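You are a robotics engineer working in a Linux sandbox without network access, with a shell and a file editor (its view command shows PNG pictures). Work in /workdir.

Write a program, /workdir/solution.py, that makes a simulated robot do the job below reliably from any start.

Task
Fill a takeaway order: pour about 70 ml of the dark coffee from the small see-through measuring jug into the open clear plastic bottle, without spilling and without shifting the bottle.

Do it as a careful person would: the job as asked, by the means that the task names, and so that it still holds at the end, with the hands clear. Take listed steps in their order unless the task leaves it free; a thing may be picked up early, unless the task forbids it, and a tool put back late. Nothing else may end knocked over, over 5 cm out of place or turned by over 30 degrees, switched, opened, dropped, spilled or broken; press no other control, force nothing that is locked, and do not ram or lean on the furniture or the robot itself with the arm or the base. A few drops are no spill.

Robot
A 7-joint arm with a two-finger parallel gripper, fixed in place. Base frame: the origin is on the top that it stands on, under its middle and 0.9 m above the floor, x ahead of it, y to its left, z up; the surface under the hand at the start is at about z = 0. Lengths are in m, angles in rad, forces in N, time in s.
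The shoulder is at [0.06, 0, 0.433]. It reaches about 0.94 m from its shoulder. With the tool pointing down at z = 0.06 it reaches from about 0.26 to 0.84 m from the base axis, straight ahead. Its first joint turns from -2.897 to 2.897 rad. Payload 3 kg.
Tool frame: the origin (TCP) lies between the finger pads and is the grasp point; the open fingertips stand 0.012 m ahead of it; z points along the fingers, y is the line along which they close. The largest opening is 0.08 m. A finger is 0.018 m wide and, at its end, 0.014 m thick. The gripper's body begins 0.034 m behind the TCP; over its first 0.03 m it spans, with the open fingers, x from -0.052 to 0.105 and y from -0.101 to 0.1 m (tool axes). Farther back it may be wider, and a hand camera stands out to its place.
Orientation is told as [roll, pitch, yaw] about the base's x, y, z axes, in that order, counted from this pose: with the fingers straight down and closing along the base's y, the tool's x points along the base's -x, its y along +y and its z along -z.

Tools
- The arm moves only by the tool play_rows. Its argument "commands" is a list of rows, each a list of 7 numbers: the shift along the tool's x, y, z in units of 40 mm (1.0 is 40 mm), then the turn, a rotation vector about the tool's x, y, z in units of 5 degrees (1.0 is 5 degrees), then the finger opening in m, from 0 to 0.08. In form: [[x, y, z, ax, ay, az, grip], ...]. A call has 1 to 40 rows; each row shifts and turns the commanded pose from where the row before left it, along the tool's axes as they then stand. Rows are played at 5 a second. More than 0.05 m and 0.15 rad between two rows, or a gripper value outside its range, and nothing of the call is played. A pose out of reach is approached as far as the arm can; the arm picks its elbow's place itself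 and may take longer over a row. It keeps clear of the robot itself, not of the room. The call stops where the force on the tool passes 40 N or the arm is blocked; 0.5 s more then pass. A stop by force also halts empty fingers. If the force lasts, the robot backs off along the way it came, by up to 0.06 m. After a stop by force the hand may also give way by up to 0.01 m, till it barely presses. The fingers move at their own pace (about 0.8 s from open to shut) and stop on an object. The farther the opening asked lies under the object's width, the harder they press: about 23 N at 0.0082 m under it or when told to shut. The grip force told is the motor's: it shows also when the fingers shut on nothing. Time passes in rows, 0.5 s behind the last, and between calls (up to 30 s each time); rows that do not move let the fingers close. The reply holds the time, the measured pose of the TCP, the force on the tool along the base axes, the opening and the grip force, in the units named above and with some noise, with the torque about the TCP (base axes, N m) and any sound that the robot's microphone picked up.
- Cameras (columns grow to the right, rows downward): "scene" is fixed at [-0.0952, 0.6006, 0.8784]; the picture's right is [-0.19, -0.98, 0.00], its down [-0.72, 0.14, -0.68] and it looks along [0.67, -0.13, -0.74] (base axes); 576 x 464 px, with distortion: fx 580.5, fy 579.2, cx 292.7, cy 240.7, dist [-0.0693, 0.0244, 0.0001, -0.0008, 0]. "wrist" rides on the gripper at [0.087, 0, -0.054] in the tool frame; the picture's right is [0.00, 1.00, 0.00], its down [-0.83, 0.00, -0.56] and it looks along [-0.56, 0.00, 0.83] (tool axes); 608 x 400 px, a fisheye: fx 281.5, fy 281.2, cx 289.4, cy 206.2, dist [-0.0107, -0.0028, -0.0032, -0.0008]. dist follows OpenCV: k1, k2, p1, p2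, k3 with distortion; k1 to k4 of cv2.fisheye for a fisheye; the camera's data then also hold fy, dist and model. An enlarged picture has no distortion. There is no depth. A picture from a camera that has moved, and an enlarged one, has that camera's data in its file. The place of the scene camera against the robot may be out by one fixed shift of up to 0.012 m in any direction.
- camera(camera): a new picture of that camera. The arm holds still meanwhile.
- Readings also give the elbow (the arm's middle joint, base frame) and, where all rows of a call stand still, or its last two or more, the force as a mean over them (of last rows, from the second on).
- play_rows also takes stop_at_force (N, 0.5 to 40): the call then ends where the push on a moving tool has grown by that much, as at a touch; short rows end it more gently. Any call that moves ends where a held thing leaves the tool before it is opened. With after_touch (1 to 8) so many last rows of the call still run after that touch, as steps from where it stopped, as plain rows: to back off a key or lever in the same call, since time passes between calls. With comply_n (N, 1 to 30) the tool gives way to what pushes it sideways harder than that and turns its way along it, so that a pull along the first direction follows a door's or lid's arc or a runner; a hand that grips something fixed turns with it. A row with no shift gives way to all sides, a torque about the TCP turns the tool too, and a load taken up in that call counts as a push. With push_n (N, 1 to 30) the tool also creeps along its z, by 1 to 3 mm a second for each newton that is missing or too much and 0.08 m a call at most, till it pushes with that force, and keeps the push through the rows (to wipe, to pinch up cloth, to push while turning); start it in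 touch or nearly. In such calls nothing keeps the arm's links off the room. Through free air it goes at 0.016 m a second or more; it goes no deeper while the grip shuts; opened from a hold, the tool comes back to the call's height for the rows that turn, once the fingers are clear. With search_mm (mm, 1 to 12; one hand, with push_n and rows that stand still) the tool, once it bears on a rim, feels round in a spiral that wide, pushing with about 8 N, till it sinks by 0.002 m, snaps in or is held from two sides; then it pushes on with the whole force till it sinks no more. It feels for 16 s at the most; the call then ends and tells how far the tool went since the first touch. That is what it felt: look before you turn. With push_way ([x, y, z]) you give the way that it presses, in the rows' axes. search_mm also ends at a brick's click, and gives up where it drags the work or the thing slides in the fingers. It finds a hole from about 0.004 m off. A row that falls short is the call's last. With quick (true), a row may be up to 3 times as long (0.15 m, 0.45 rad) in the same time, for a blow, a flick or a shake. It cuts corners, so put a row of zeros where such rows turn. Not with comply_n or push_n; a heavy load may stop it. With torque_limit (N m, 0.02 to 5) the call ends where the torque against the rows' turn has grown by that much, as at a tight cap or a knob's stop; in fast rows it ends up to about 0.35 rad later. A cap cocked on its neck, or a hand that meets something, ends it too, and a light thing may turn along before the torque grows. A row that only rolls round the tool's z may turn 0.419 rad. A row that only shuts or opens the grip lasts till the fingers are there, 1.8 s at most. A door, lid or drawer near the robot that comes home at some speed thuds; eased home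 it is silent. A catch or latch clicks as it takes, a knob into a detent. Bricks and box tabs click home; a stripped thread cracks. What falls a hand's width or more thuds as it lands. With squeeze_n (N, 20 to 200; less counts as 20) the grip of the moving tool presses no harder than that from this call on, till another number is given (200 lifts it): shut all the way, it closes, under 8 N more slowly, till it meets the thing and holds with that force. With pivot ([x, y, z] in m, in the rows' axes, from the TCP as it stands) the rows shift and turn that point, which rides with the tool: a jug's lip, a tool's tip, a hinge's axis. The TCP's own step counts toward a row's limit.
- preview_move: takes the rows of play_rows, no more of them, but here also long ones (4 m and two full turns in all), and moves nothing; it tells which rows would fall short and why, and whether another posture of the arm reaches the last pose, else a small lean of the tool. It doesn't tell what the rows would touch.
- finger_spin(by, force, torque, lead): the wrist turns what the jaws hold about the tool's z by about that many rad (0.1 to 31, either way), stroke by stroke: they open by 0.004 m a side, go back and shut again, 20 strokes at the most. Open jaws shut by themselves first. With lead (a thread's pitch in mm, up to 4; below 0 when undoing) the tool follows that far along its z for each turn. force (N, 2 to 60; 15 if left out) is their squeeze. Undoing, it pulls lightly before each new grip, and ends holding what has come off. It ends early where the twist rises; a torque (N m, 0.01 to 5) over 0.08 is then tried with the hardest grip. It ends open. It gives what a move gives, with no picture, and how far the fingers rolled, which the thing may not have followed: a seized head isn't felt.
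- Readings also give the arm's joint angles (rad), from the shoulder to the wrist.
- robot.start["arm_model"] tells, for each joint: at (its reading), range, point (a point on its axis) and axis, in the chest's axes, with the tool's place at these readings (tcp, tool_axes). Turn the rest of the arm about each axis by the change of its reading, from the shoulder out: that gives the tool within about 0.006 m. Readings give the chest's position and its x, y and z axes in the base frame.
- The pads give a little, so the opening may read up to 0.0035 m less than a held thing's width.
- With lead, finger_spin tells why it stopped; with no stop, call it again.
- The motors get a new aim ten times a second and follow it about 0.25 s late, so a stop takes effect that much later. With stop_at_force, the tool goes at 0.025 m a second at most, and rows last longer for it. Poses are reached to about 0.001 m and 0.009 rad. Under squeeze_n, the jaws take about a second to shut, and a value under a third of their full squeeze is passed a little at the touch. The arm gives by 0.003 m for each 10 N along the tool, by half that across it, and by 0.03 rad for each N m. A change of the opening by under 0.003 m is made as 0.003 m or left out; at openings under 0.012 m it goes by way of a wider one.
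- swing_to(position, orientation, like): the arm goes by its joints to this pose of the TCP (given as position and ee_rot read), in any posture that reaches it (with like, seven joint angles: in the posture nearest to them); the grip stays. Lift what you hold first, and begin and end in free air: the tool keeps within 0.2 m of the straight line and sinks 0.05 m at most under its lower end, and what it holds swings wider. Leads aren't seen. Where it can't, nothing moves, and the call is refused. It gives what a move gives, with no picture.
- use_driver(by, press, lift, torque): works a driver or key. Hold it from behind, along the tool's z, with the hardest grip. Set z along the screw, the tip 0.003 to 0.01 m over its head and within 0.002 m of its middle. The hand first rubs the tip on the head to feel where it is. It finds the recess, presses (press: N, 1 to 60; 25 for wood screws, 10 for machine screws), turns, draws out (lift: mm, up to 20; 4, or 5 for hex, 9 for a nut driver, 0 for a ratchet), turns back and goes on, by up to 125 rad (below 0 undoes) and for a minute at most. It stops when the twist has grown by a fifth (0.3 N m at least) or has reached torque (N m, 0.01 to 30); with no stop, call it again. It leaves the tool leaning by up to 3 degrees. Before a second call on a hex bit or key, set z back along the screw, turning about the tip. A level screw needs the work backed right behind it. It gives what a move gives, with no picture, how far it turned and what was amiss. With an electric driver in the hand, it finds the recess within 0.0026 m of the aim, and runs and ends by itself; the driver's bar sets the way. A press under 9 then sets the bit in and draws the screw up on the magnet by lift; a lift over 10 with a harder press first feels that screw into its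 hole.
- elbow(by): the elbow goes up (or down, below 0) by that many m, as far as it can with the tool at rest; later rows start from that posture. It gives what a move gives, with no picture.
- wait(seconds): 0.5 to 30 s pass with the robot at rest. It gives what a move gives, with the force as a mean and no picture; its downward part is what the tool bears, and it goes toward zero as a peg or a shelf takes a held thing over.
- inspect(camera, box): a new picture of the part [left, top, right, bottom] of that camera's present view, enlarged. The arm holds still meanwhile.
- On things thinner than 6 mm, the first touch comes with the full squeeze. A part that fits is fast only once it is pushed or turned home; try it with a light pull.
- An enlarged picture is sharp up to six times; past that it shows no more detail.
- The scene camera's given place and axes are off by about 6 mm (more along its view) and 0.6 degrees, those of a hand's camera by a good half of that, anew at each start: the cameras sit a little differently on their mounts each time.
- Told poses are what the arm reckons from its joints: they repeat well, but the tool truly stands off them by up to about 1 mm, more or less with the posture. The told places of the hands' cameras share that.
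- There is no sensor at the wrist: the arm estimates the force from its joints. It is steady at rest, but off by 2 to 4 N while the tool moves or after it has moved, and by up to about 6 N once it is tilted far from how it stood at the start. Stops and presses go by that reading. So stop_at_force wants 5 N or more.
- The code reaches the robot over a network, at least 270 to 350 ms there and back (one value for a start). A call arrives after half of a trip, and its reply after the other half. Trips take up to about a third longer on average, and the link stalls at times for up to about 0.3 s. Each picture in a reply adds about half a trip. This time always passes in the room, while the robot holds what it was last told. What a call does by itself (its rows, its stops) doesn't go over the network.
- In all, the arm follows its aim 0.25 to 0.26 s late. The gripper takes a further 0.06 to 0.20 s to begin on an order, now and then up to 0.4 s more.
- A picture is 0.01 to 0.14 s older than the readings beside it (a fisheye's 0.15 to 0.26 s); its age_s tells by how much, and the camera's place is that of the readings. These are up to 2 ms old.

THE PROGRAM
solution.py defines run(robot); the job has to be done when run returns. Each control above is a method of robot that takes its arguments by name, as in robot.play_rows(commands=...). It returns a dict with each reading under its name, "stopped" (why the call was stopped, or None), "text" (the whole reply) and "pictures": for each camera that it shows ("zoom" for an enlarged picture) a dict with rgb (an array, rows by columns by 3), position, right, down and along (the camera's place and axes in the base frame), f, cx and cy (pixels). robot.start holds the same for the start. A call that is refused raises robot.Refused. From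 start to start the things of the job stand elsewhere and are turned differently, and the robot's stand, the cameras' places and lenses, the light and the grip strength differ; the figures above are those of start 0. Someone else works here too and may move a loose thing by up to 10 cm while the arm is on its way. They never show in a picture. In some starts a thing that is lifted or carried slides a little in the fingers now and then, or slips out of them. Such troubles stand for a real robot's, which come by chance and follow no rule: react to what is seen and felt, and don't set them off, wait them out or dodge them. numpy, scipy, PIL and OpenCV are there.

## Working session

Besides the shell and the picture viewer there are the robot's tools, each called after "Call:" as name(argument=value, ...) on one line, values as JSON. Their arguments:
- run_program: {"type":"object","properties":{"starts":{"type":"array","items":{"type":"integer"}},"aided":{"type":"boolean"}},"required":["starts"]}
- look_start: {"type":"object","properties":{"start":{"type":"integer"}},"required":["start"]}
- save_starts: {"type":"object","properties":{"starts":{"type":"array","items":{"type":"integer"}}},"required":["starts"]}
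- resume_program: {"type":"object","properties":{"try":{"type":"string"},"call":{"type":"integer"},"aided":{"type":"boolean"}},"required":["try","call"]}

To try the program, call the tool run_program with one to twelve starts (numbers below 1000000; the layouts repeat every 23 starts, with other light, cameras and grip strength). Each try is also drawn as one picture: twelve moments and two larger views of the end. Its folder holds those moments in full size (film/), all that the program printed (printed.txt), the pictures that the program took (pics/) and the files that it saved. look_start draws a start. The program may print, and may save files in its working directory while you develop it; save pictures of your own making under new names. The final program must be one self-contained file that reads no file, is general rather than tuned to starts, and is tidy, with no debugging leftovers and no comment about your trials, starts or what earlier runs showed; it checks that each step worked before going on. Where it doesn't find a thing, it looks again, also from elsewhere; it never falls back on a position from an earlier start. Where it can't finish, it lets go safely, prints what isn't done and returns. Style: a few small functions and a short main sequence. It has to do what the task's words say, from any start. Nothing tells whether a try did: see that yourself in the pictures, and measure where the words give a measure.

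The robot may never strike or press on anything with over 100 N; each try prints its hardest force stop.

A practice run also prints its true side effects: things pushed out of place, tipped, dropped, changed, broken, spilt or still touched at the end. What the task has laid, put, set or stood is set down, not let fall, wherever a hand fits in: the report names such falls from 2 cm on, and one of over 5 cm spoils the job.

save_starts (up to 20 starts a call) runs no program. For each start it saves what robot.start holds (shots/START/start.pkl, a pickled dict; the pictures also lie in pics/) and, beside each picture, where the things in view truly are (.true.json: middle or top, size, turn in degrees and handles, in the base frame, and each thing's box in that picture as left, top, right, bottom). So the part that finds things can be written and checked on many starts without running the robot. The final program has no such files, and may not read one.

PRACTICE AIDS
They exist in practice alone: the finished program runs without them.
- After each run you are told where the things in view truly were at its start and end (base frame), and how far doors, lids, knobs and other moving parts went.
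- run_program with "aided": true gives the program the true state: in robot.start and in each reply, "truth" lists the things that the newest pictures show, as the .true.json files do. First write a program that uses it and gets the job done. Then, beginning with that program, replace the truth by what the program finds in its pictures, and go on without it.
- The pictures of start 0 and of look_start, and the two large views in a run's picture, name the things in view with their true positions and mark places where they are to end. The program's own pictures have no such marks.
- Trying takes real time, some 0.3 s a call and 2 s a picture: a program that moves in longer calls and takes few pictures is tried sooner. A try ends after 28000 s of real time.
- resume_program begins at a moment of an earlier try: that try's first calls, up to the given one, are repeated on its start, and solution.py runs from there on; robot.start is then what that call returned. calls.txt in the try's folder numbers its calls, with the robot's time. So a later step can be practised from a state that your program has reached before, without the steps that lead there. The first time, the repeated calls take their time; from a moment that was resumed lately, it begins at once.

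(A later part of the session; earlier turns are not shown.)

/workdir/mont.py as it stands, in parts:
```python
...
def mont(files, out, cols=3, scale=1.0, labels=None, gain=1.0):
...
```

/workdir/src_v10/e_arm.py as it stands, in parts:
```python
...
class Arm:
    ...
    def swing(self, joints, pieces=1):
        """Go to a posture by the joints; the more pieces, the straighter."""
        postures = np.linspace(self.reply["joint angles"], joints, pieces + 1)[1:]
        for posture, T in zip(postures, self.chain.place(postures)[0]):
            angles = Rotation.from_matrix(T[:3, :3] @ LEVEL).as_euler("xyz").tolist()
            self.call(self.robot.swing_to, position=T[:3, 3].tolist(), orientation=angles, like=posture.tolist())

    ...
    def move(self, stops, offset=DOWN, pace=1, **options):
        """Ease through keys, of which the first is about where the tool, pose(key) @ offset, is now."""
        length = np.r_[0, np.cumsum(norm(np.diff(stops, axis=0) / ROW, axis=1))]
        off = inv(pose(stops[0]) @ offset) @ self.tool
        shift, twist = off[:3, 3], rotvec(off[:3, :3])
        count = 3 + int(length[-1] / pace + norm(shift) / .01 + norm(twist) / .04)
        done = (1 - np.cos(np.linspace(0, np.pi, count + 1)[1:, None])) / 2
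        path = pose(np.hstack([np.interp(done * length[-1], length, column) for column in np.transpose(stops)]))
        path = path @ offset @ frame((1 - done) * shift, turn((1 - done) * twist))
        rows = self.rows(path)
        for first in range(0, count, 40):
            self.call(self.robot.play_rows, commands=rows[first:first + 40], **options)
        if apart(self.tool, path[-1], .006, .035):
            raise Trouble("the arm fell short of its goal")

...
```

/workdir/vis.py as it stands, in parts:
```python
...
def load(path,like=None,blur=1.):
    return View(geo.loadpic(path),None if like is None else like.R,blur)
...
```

View /workdir/runs/060_start3017/film.png

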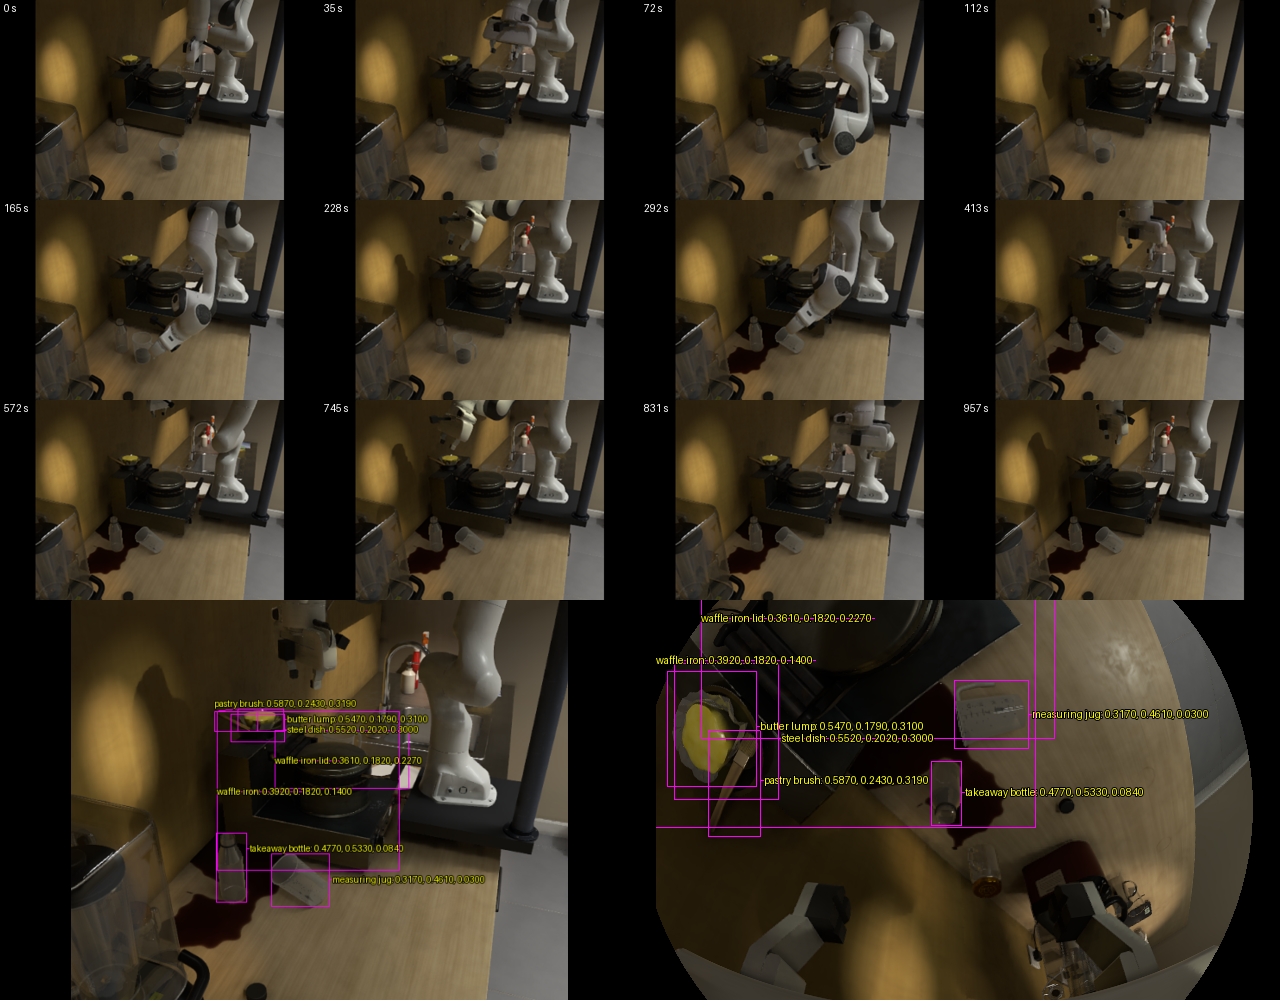

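```bash
cd /workdir; awk '{printf "%s:%s:%s ", $1,$2,$4}' runs/060_start3017/calls.txt | cut -c1-3600 | sed 's/play_rows/P/g;s/swing_to/S/g;s/camera/C/g;s/inspect/Z/g'; echo; ls runs/060_start3017/film; ls runs/060_start3017/pics/*.png | head -90 | xargs -n1 basename | tr '\n' ' '; cat mont.py
```

```text
1:2.6:S 2:5.7:S 3:6.0:C 4:8.3:S 5:8.6:C 6:10.7:S 7:11.0:C 8:13.9:S 9:14.2:C 10:16.3:S 11:16.6:C 12:18.9:S 13:19.2:C 14:21.4:S 15:21.8:C 16:25.4:S 17:25.7:Z 18:28.4:S 19:28.7:Z 20:29.2:Z 21:34.6:S 22:34.9:C 23:35.4:Z 24:38.0:S 25:38.3:C 26:38.8:Z 27:44.9:S 28:59.9:P 29:61.5:S 30:63.1:S 31:64.7:S 32:65.0:preview_move 33:67.0:P 34:67.3:C 35:69.3:P 36:69.6:C 37:72.0:P 38:73.6:P 39:73.9:C 40:75.8:P 41:76.1:C 42:76.8:Z 43:78.4:P 44:78.7:C 45:79.4:Z 46:82.6:P 47:82.9:C 48:83.5:Z 49:87.0:P 50:87.4:C 51:92.0:P 52:93.6:P 53:95.4:P 54:98.0:P 55:99.5:S 56:100.9:S 57:102.4:S 58:105.4:S 59:107.2:P 60:107.5:C 61:109.7:S 62:110.0:C 63:112.2:S 64:112.5:C 65:115.3:S 66:115.6:C 67:117.7:S 68:118.0:C 69:120.0:S 70:120.3:C 71:123.5:S 72:123.8:Z 73:125.8:S 74:126.1:Z 75:126.6:Z 76:132.8:S 77:133.1:C 78:133.6:Z 79:135.2:S 80:135.5:C 81:136.0:Z 82:141.4:S 83:156.5:P 84:157.9:S 85:159.4:S 86:160.8:S 87:161.2:preview_move 88:163.0:P 89:163.3:C 90:165.5:P 91:165.8:C 92:168.2:P 93:169.8:P 94:170.2:C 95:172.2:P 96:172.6:C 97:173.2:Z 98:174.8:P 99:175.1:C 100:175.7:Z 101:177.5:P 102:177.8:C 103:178.5:Z 104:180.1:P 105:180.4:C 106:181.0:Z 107:182.9:P 108:184.7:P 109:186.5:P 110:188.8:P 111:191.0:S 112:193.2:S 113:194.6:S 114:197.7:S 115:199.7:P 116:200.0:C 117:202.0:S 118:202.3:C 119:205.2:S 120:205.6:C 121:207.6:S 122:207.9:C 123:209.9:S 124:210.2:C 125:213.0:S 126:213.3:C 127:215.7:S 128:216.0:Z 129:218.0:S 130:218.3:Z 131:218.8:Z 132:224.9:S 133:225.3:C 134:225.7:Z 135:227.4:S 136:227.7:C 137:228.2:Z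 138:233.6:S 139:248.1:P 140:249.6:S 141:251.2:S 142:252.7:S 143:253.0:preview_move 144:254.8:P 145:255.1:C 146:257.3:P 147:257.6:C 148:259.9:P 149:261.7:P 150:262.1:C 151:264.0:P 152:264.3:C 153:264.9:Z 154:266.5:P 155:266.8:C 156:267.4:Z 157:269.2:P 158:269.5:C 159:270.2:Z 160:271.8:P 161:272.1:C 162:272.7:Z 163:275.3:P 164:275.6:C 165:276.2:Z 166:280.9:P 167:287.9:P 168:289.7:P 169:291.5:P 170:293.5:P 171:295.0:S 172:296.5:S 173:297.9:S 174:300.9:S 175:303.0:P 176:303.3:C 177:306.1:S 178:306.4:C 179:308.4:S 180:308.7:C 181:310.8:S 182:311.1:C 183:313.3:S 184:313.6:C 185:318.9:S 186:319.2:C 187:321.4:S 188:321.7:C 189:326.2:S 190:326.5:C 191:328.7:S 192:329.0:C 193:332.2:S 194:332.5:Z 195:334.4:S 196:334.7:Z 197:335.2:Z 198:340.6:S 199:340.9:C 200:341.4:Z 201:342.6:S 202:342.9:C 203:343.4:Z 204

00_0s.png
01_35s.png
02_72s.png
03_112s.png
04_165s.png
05_228s.png
06_292s.png
07_413s.png
08_572s.png
09_745s.png
10_831s.png
11_957s.png
000_scene.png 000_wrist.png 004_wrist.png 006_wrist.png 008_wrist.png 011_wrist.png 014_wrist.png 016_wrist.png 019_wrist.png 021_zoom.png 024_zoom.png 025_zoom.png 028_wrist.png 029_zoom.png 031_wrist.png 032_zoom.png 043_wrist.png 045_wrist.png 049_wrist.png 051_wrist.png 052_zoom.png 055_wrist.png 056_zoom.png 058_wrist.png 059_zoom.png 062_wrist.png 075_wrist.png 077_wrist.png 080_wrist.png 082_wrist.png 084_wrist.png 087_wrist.png 089_zoom.png 091_zoom.png 092_zoom.png 095_wrist.png 096_zoom.png 099_wrist.png 100_zoom.png 110_wrist.png 113_wrist.png 116_wrist.png 118_wrist.png 119_zoom.png 122_wrist.png 123_zoom.png 125_wrist.png 126_zoom.png 128_wrist.png 129_zoom.png 141_wrist.png 143_wrist.png 146_wrist.png 148_wrist.png 150_wrist.png 152_wrist.png 154_zoom.png 157_zoom.png 158_zoom.png 160_wrist.png 161_zoom.png 163_wrist.png 165_zoom.png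 174_wrist.png 176_wrist.png 180_wrist.png 182_wrist.png 183_zoom.png 185_wrist.png 186_zoom.png 188_wrist.png 189_zoom.png 191_wrist.png 192_zoom.png 194_wrist.png 196_zoom.png 208_wrist.png 210_wrist.png 213_wrist.png 215_wrist.png 217_wrist.png 219_wrist.png 221_wrist.png 224_wrist.png 226_wrist.png 228_zoom.png 230_zoom.png 231_zoom.png 233_wrist.png 234_zoom.png import sys, numpy as np
from PIL import Image, ImageDraw
def mont(files, out, cols=3, scale=1.0, labels=None, gain=1.0):
    ims=[Image.open(f).convert('RGB') if isinstance(f,str) else Image.fromarray(f) for f in files]
    w=max(i.width for i in ims);h=max(i.height for i in ims)
    w=int(w*scale);h=int(h*scale)
    rows=(len(ims)+cols-1)//cols
    M=Image.new('RGB',(w*cols,h*rows))
    for k,i in enumerate(ims):
        if gain!=1: i=Image.fromarray((255*(np.asarray(i)/255.)**(1/gain)).astype(np.uint8))
        i=i.resize((int(i.width*scale),int(i.height*scale)),Image.LANCZOS)
        ImageDraw.Draw(i).text((3,3),str(labels[k]) if labels else str(k),fill=(0,255,0))
        M.paste(i,((k%cols)*w,(k//cols)*h))
    M.save(out)
```

```bash
cd /workdir && python - <<'EOF'
import glob,json,numpy as np
from mont import mont
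F=[f for f in sorted(glob.glob('runs/060_start3017/pics/*_wrist.png')) if any(a<=int(f.split('/')[-1][:3])<=b for a,b in ((49,62),(116,128),(180,194)))]
mont(F,'viz/a.png',5,scale=.62,labels=[f.split('/')[-1] for f in F],gain=1.6)
for f in F:
    j=json.load(open(f[:-4]+'.json')); print(f[-13:],np.round(j['position'],3),np.round(j['along'],2))
EOF
```

```text
049_wrist.png [0.175 0.594 0.196] [ 0.07 -0.08 -0.99]
051_wrist.png [0.175 0.595 0.211] [ 0.07 -0.07 -0.99]
055_wrist.png [0.174 0.594 0.216] [ 0.07 -0.08 -0.99]
058_wrist.png [0.24  0.585 0.218] [ 0.09 -0.05 -0.99]
062_wrist.png [0.304 0.576 0.216] [ 0.1  -0.02 -0.99]
116_wrist.png [0.288 0.578 0.196] [ 0.1  -0.02 -0.99]
118_wrist.png [0.288 0.577 0.212] [ 0.11 -0.03 -0.99]
122_wrist.png [0.288 0.578 0.216] [ 0.1  -0.03 -0.99]
125_wrist.png [0.302 0.57  0.216] [ 0.09 -0.02 -1.  ]
128_wrist.png [0.303 0.574 0.217] [ 0.09 -0.02 -1.  ]
180_wrist.png [0.284 0.577 0.196] [ 0.1  -0.02 -1.  ]
182_wrist.png [0.285 0.577 0.21 ] [ 0.09 -0.02 -1.  ]
185_wrist.png [0.284 0.578 0.216] [ 0.1  -0.02 -0.99]
188_wrist.png [0.294 0.574 0.215] [ 0.1  -0.02 -1.  ]
191_wrist.png [0.304 0.57  0.216] [ 0.09 -0.01 -1.  ]
194_wrist.png [0.304 0.571 0.293] [ 0.09 -0.02 -1.  ]
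```

View /workdir/viz/a.png

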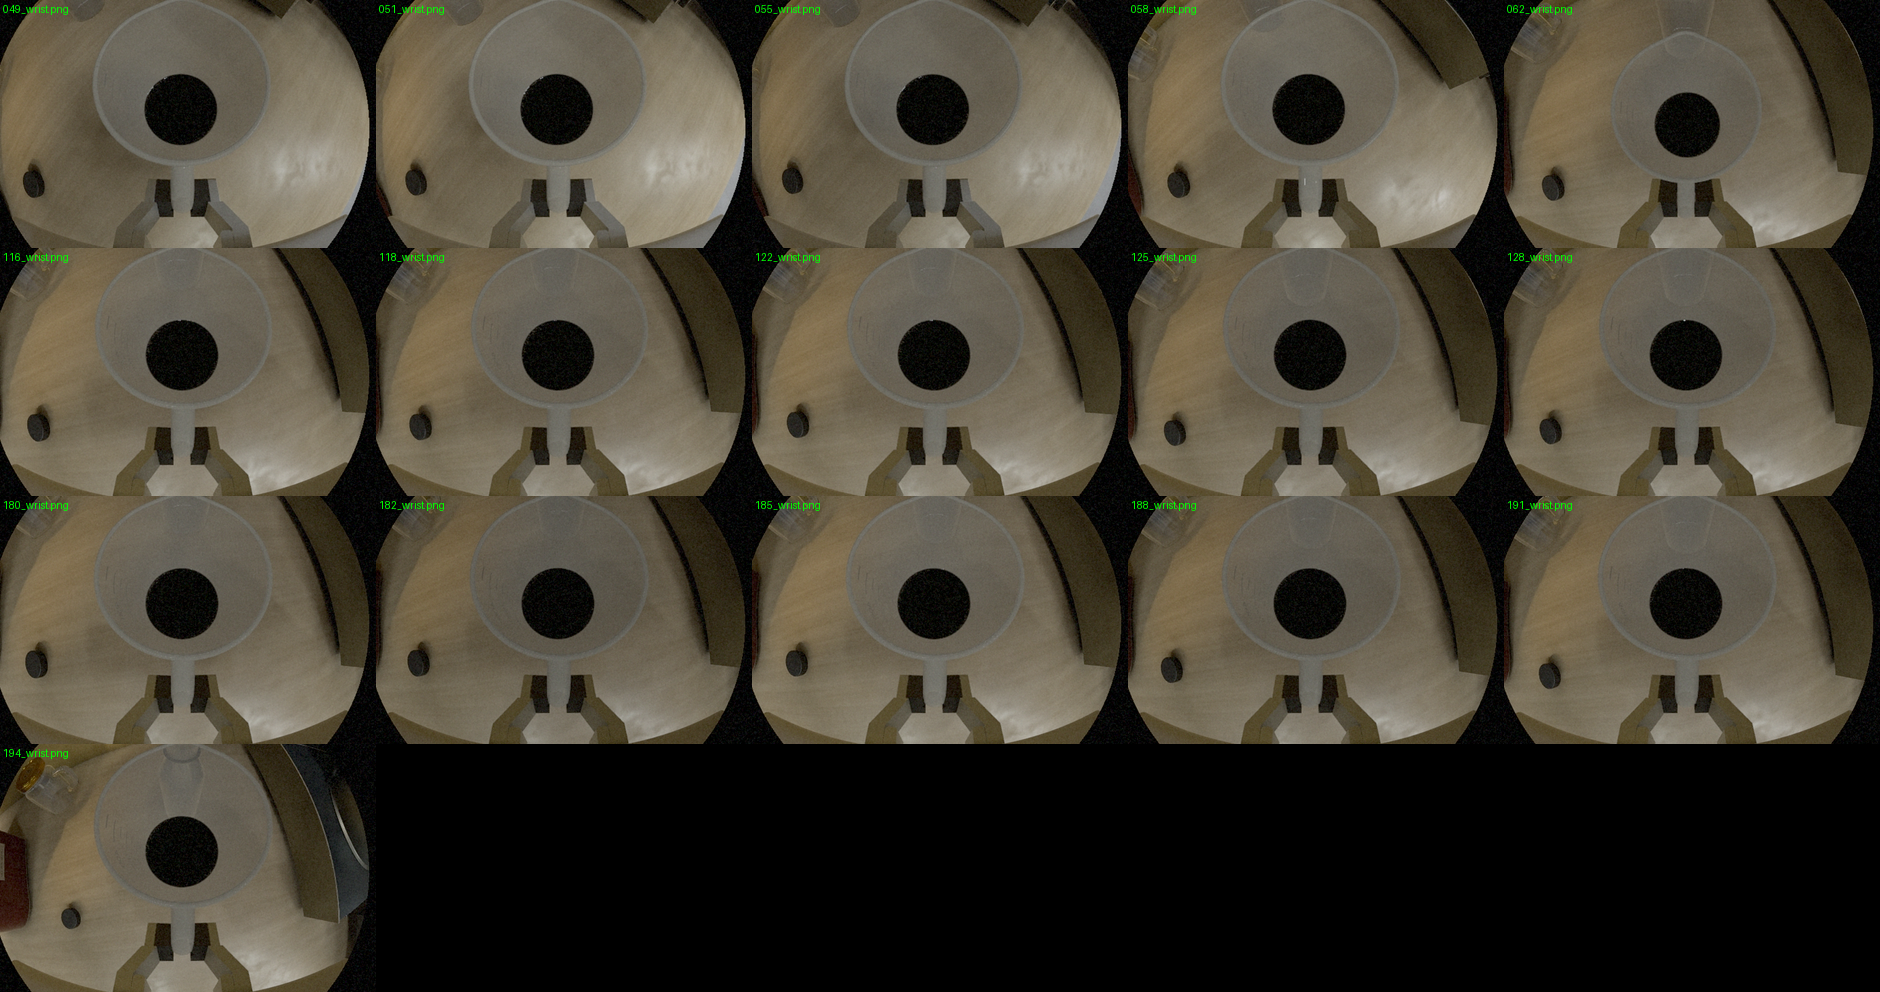

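```bash
cd /workdir && OMP_NUM_THREADS=1 python v_fin.py $(ls -d runs/060_start* | grep -v 3017); cmp solution.py final_v10.py && cmp solution.py runs/060_start3023/solution.py && echo same; grep -n -i "open(\|pickle\|truth\|np.load\|imread" solution.py; awk 'length>120' solution.py | wc -l; grep -c "slipped\|left the tool" runs/059_start*/printed.txt runs/060_start*/printed.txt | grep -v ":0"
```

```text
060_start3013 jug 120 -> 55 = 65 ml;  bottle level 27.8 mm = 62 ml (edge 0.095)
060_start3014 jug 129 -> 52 = 78 ml;  bottle level 34.3 mm = 79 ml (edge 0.093)
060_start3015 jug 112 -> 39 = 72 ml;  bottle level 29.3 mm = 66 ml (edge 0.091)
060_start3016 jug 117 -> 48 = 69 ml;  bottle level 31.0 mm = 71 ml (edge 0.095)
060_start3018 jug 104 -> 31 = 73 ml;  bottle level 32.5 mm = 75 ml (edge 0.100)
060_start3019 jug 106 -> 38 = 68 ml;  bottle level 29.5 mm = 67 ml (edge 0.088)
060_start3020 jug 115 -> 45 = 70 ml;  bottle level 28.8 mm = 65 ml (edge 0.087)
060_start3021 jug 117 -> 46 = 71 ml;  bottle level 31.3 mm = 71 ml (edge 0.094)
060_start3022 jug 103 -> 30 = 73 ml;  bottle level 31.5 mm = 72 ml (edge 0.099)
060_start3023 jug 119 -> 51 = 68 ml;  bottle level 30.5 mm = 69 ml (edge 0.099)
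same
0
runs/059_start3005/printed.txt:1
runs/059_start3006/printed.txt:3
runs/059_start3009/printed.txt:1
runs/060_start3017/printed.txt:3
runs/060_start3019/printed.txt:2
runs/060_start3020/printed.txt:1
runs/060_start3023/printed.txt:2
```

View /workdir/viz/a.png

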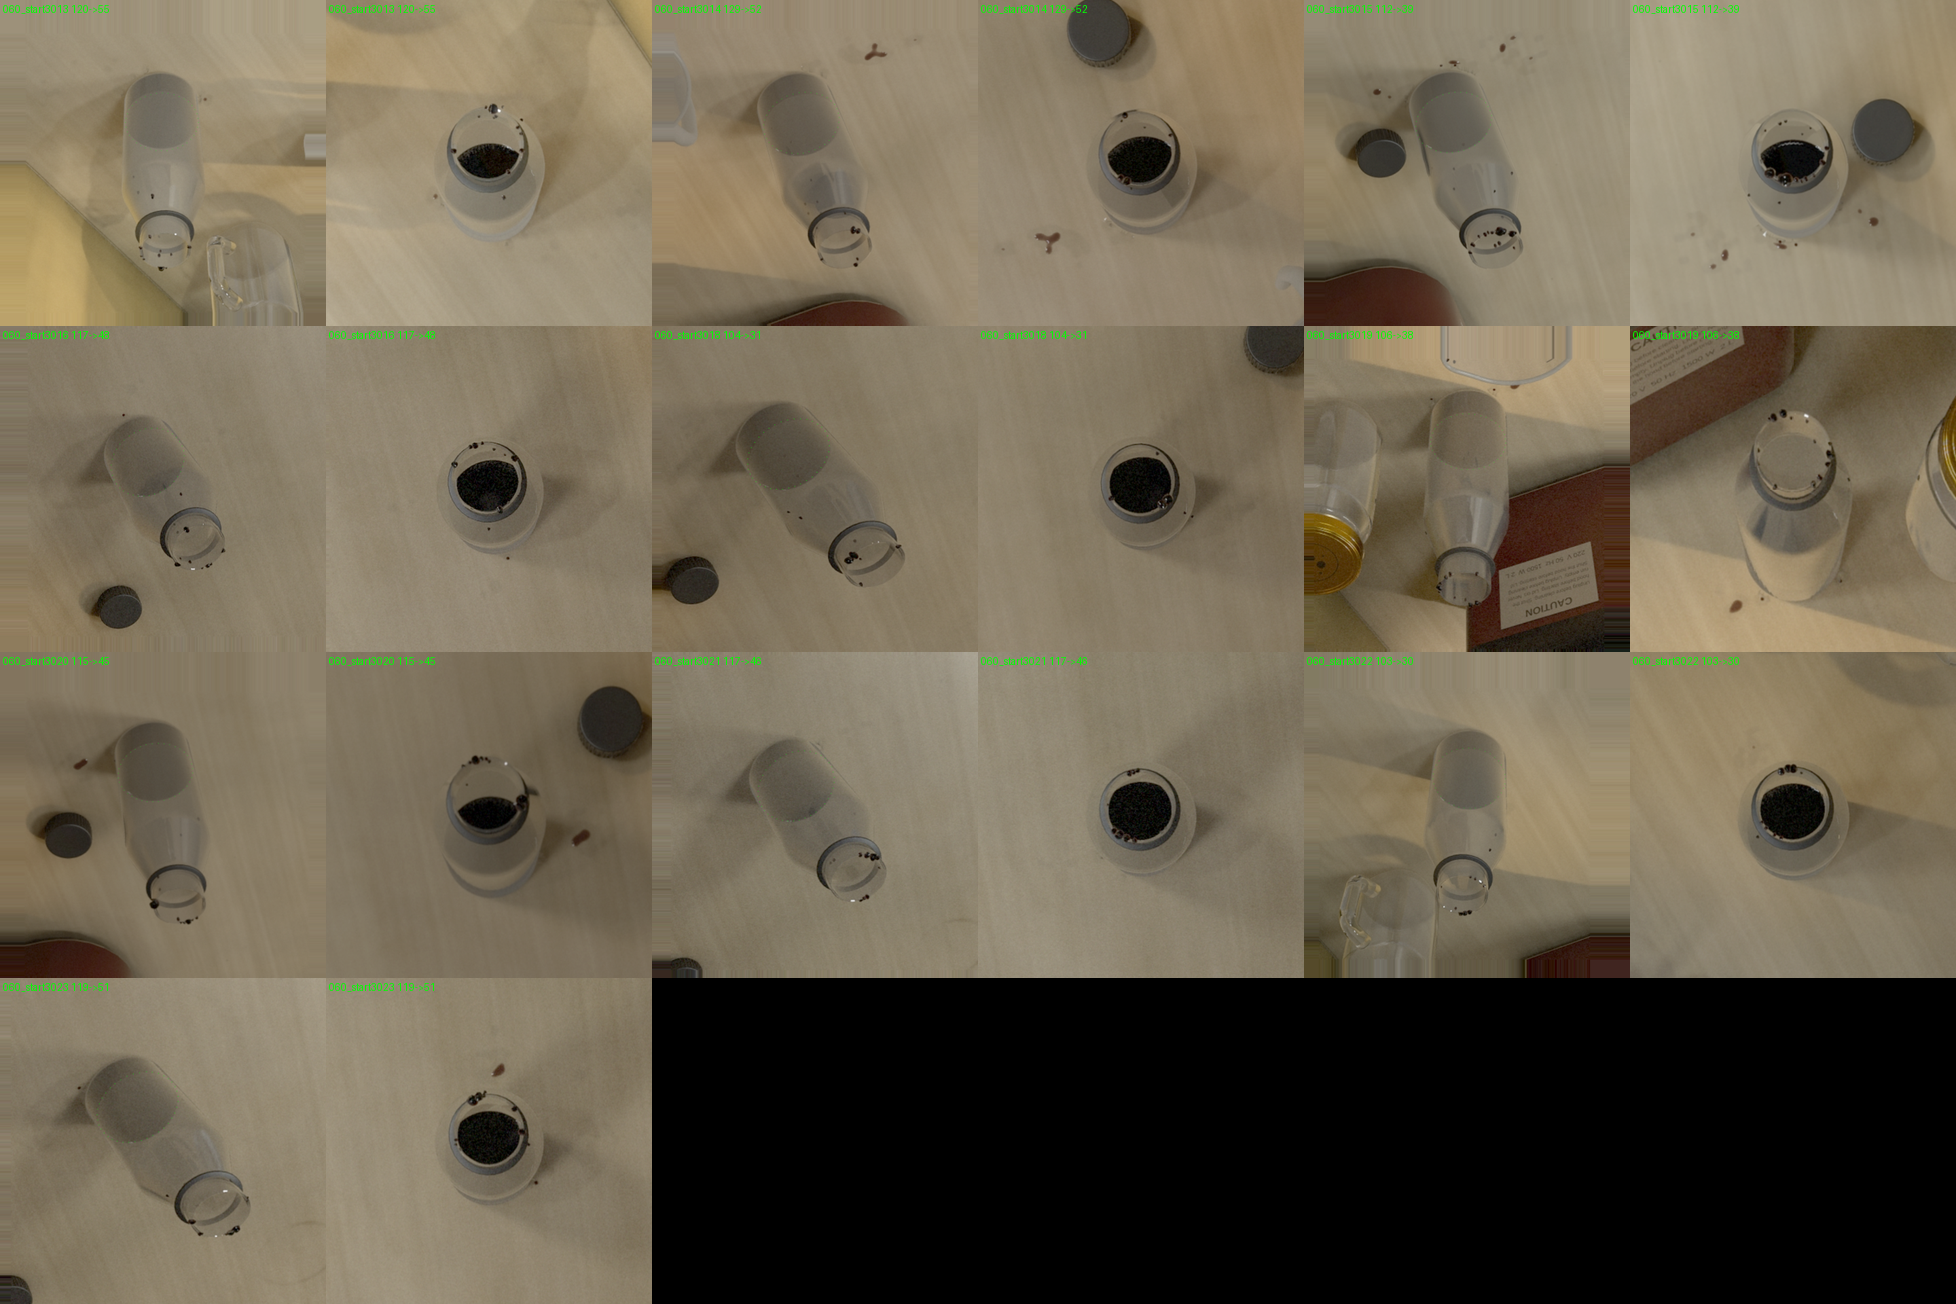

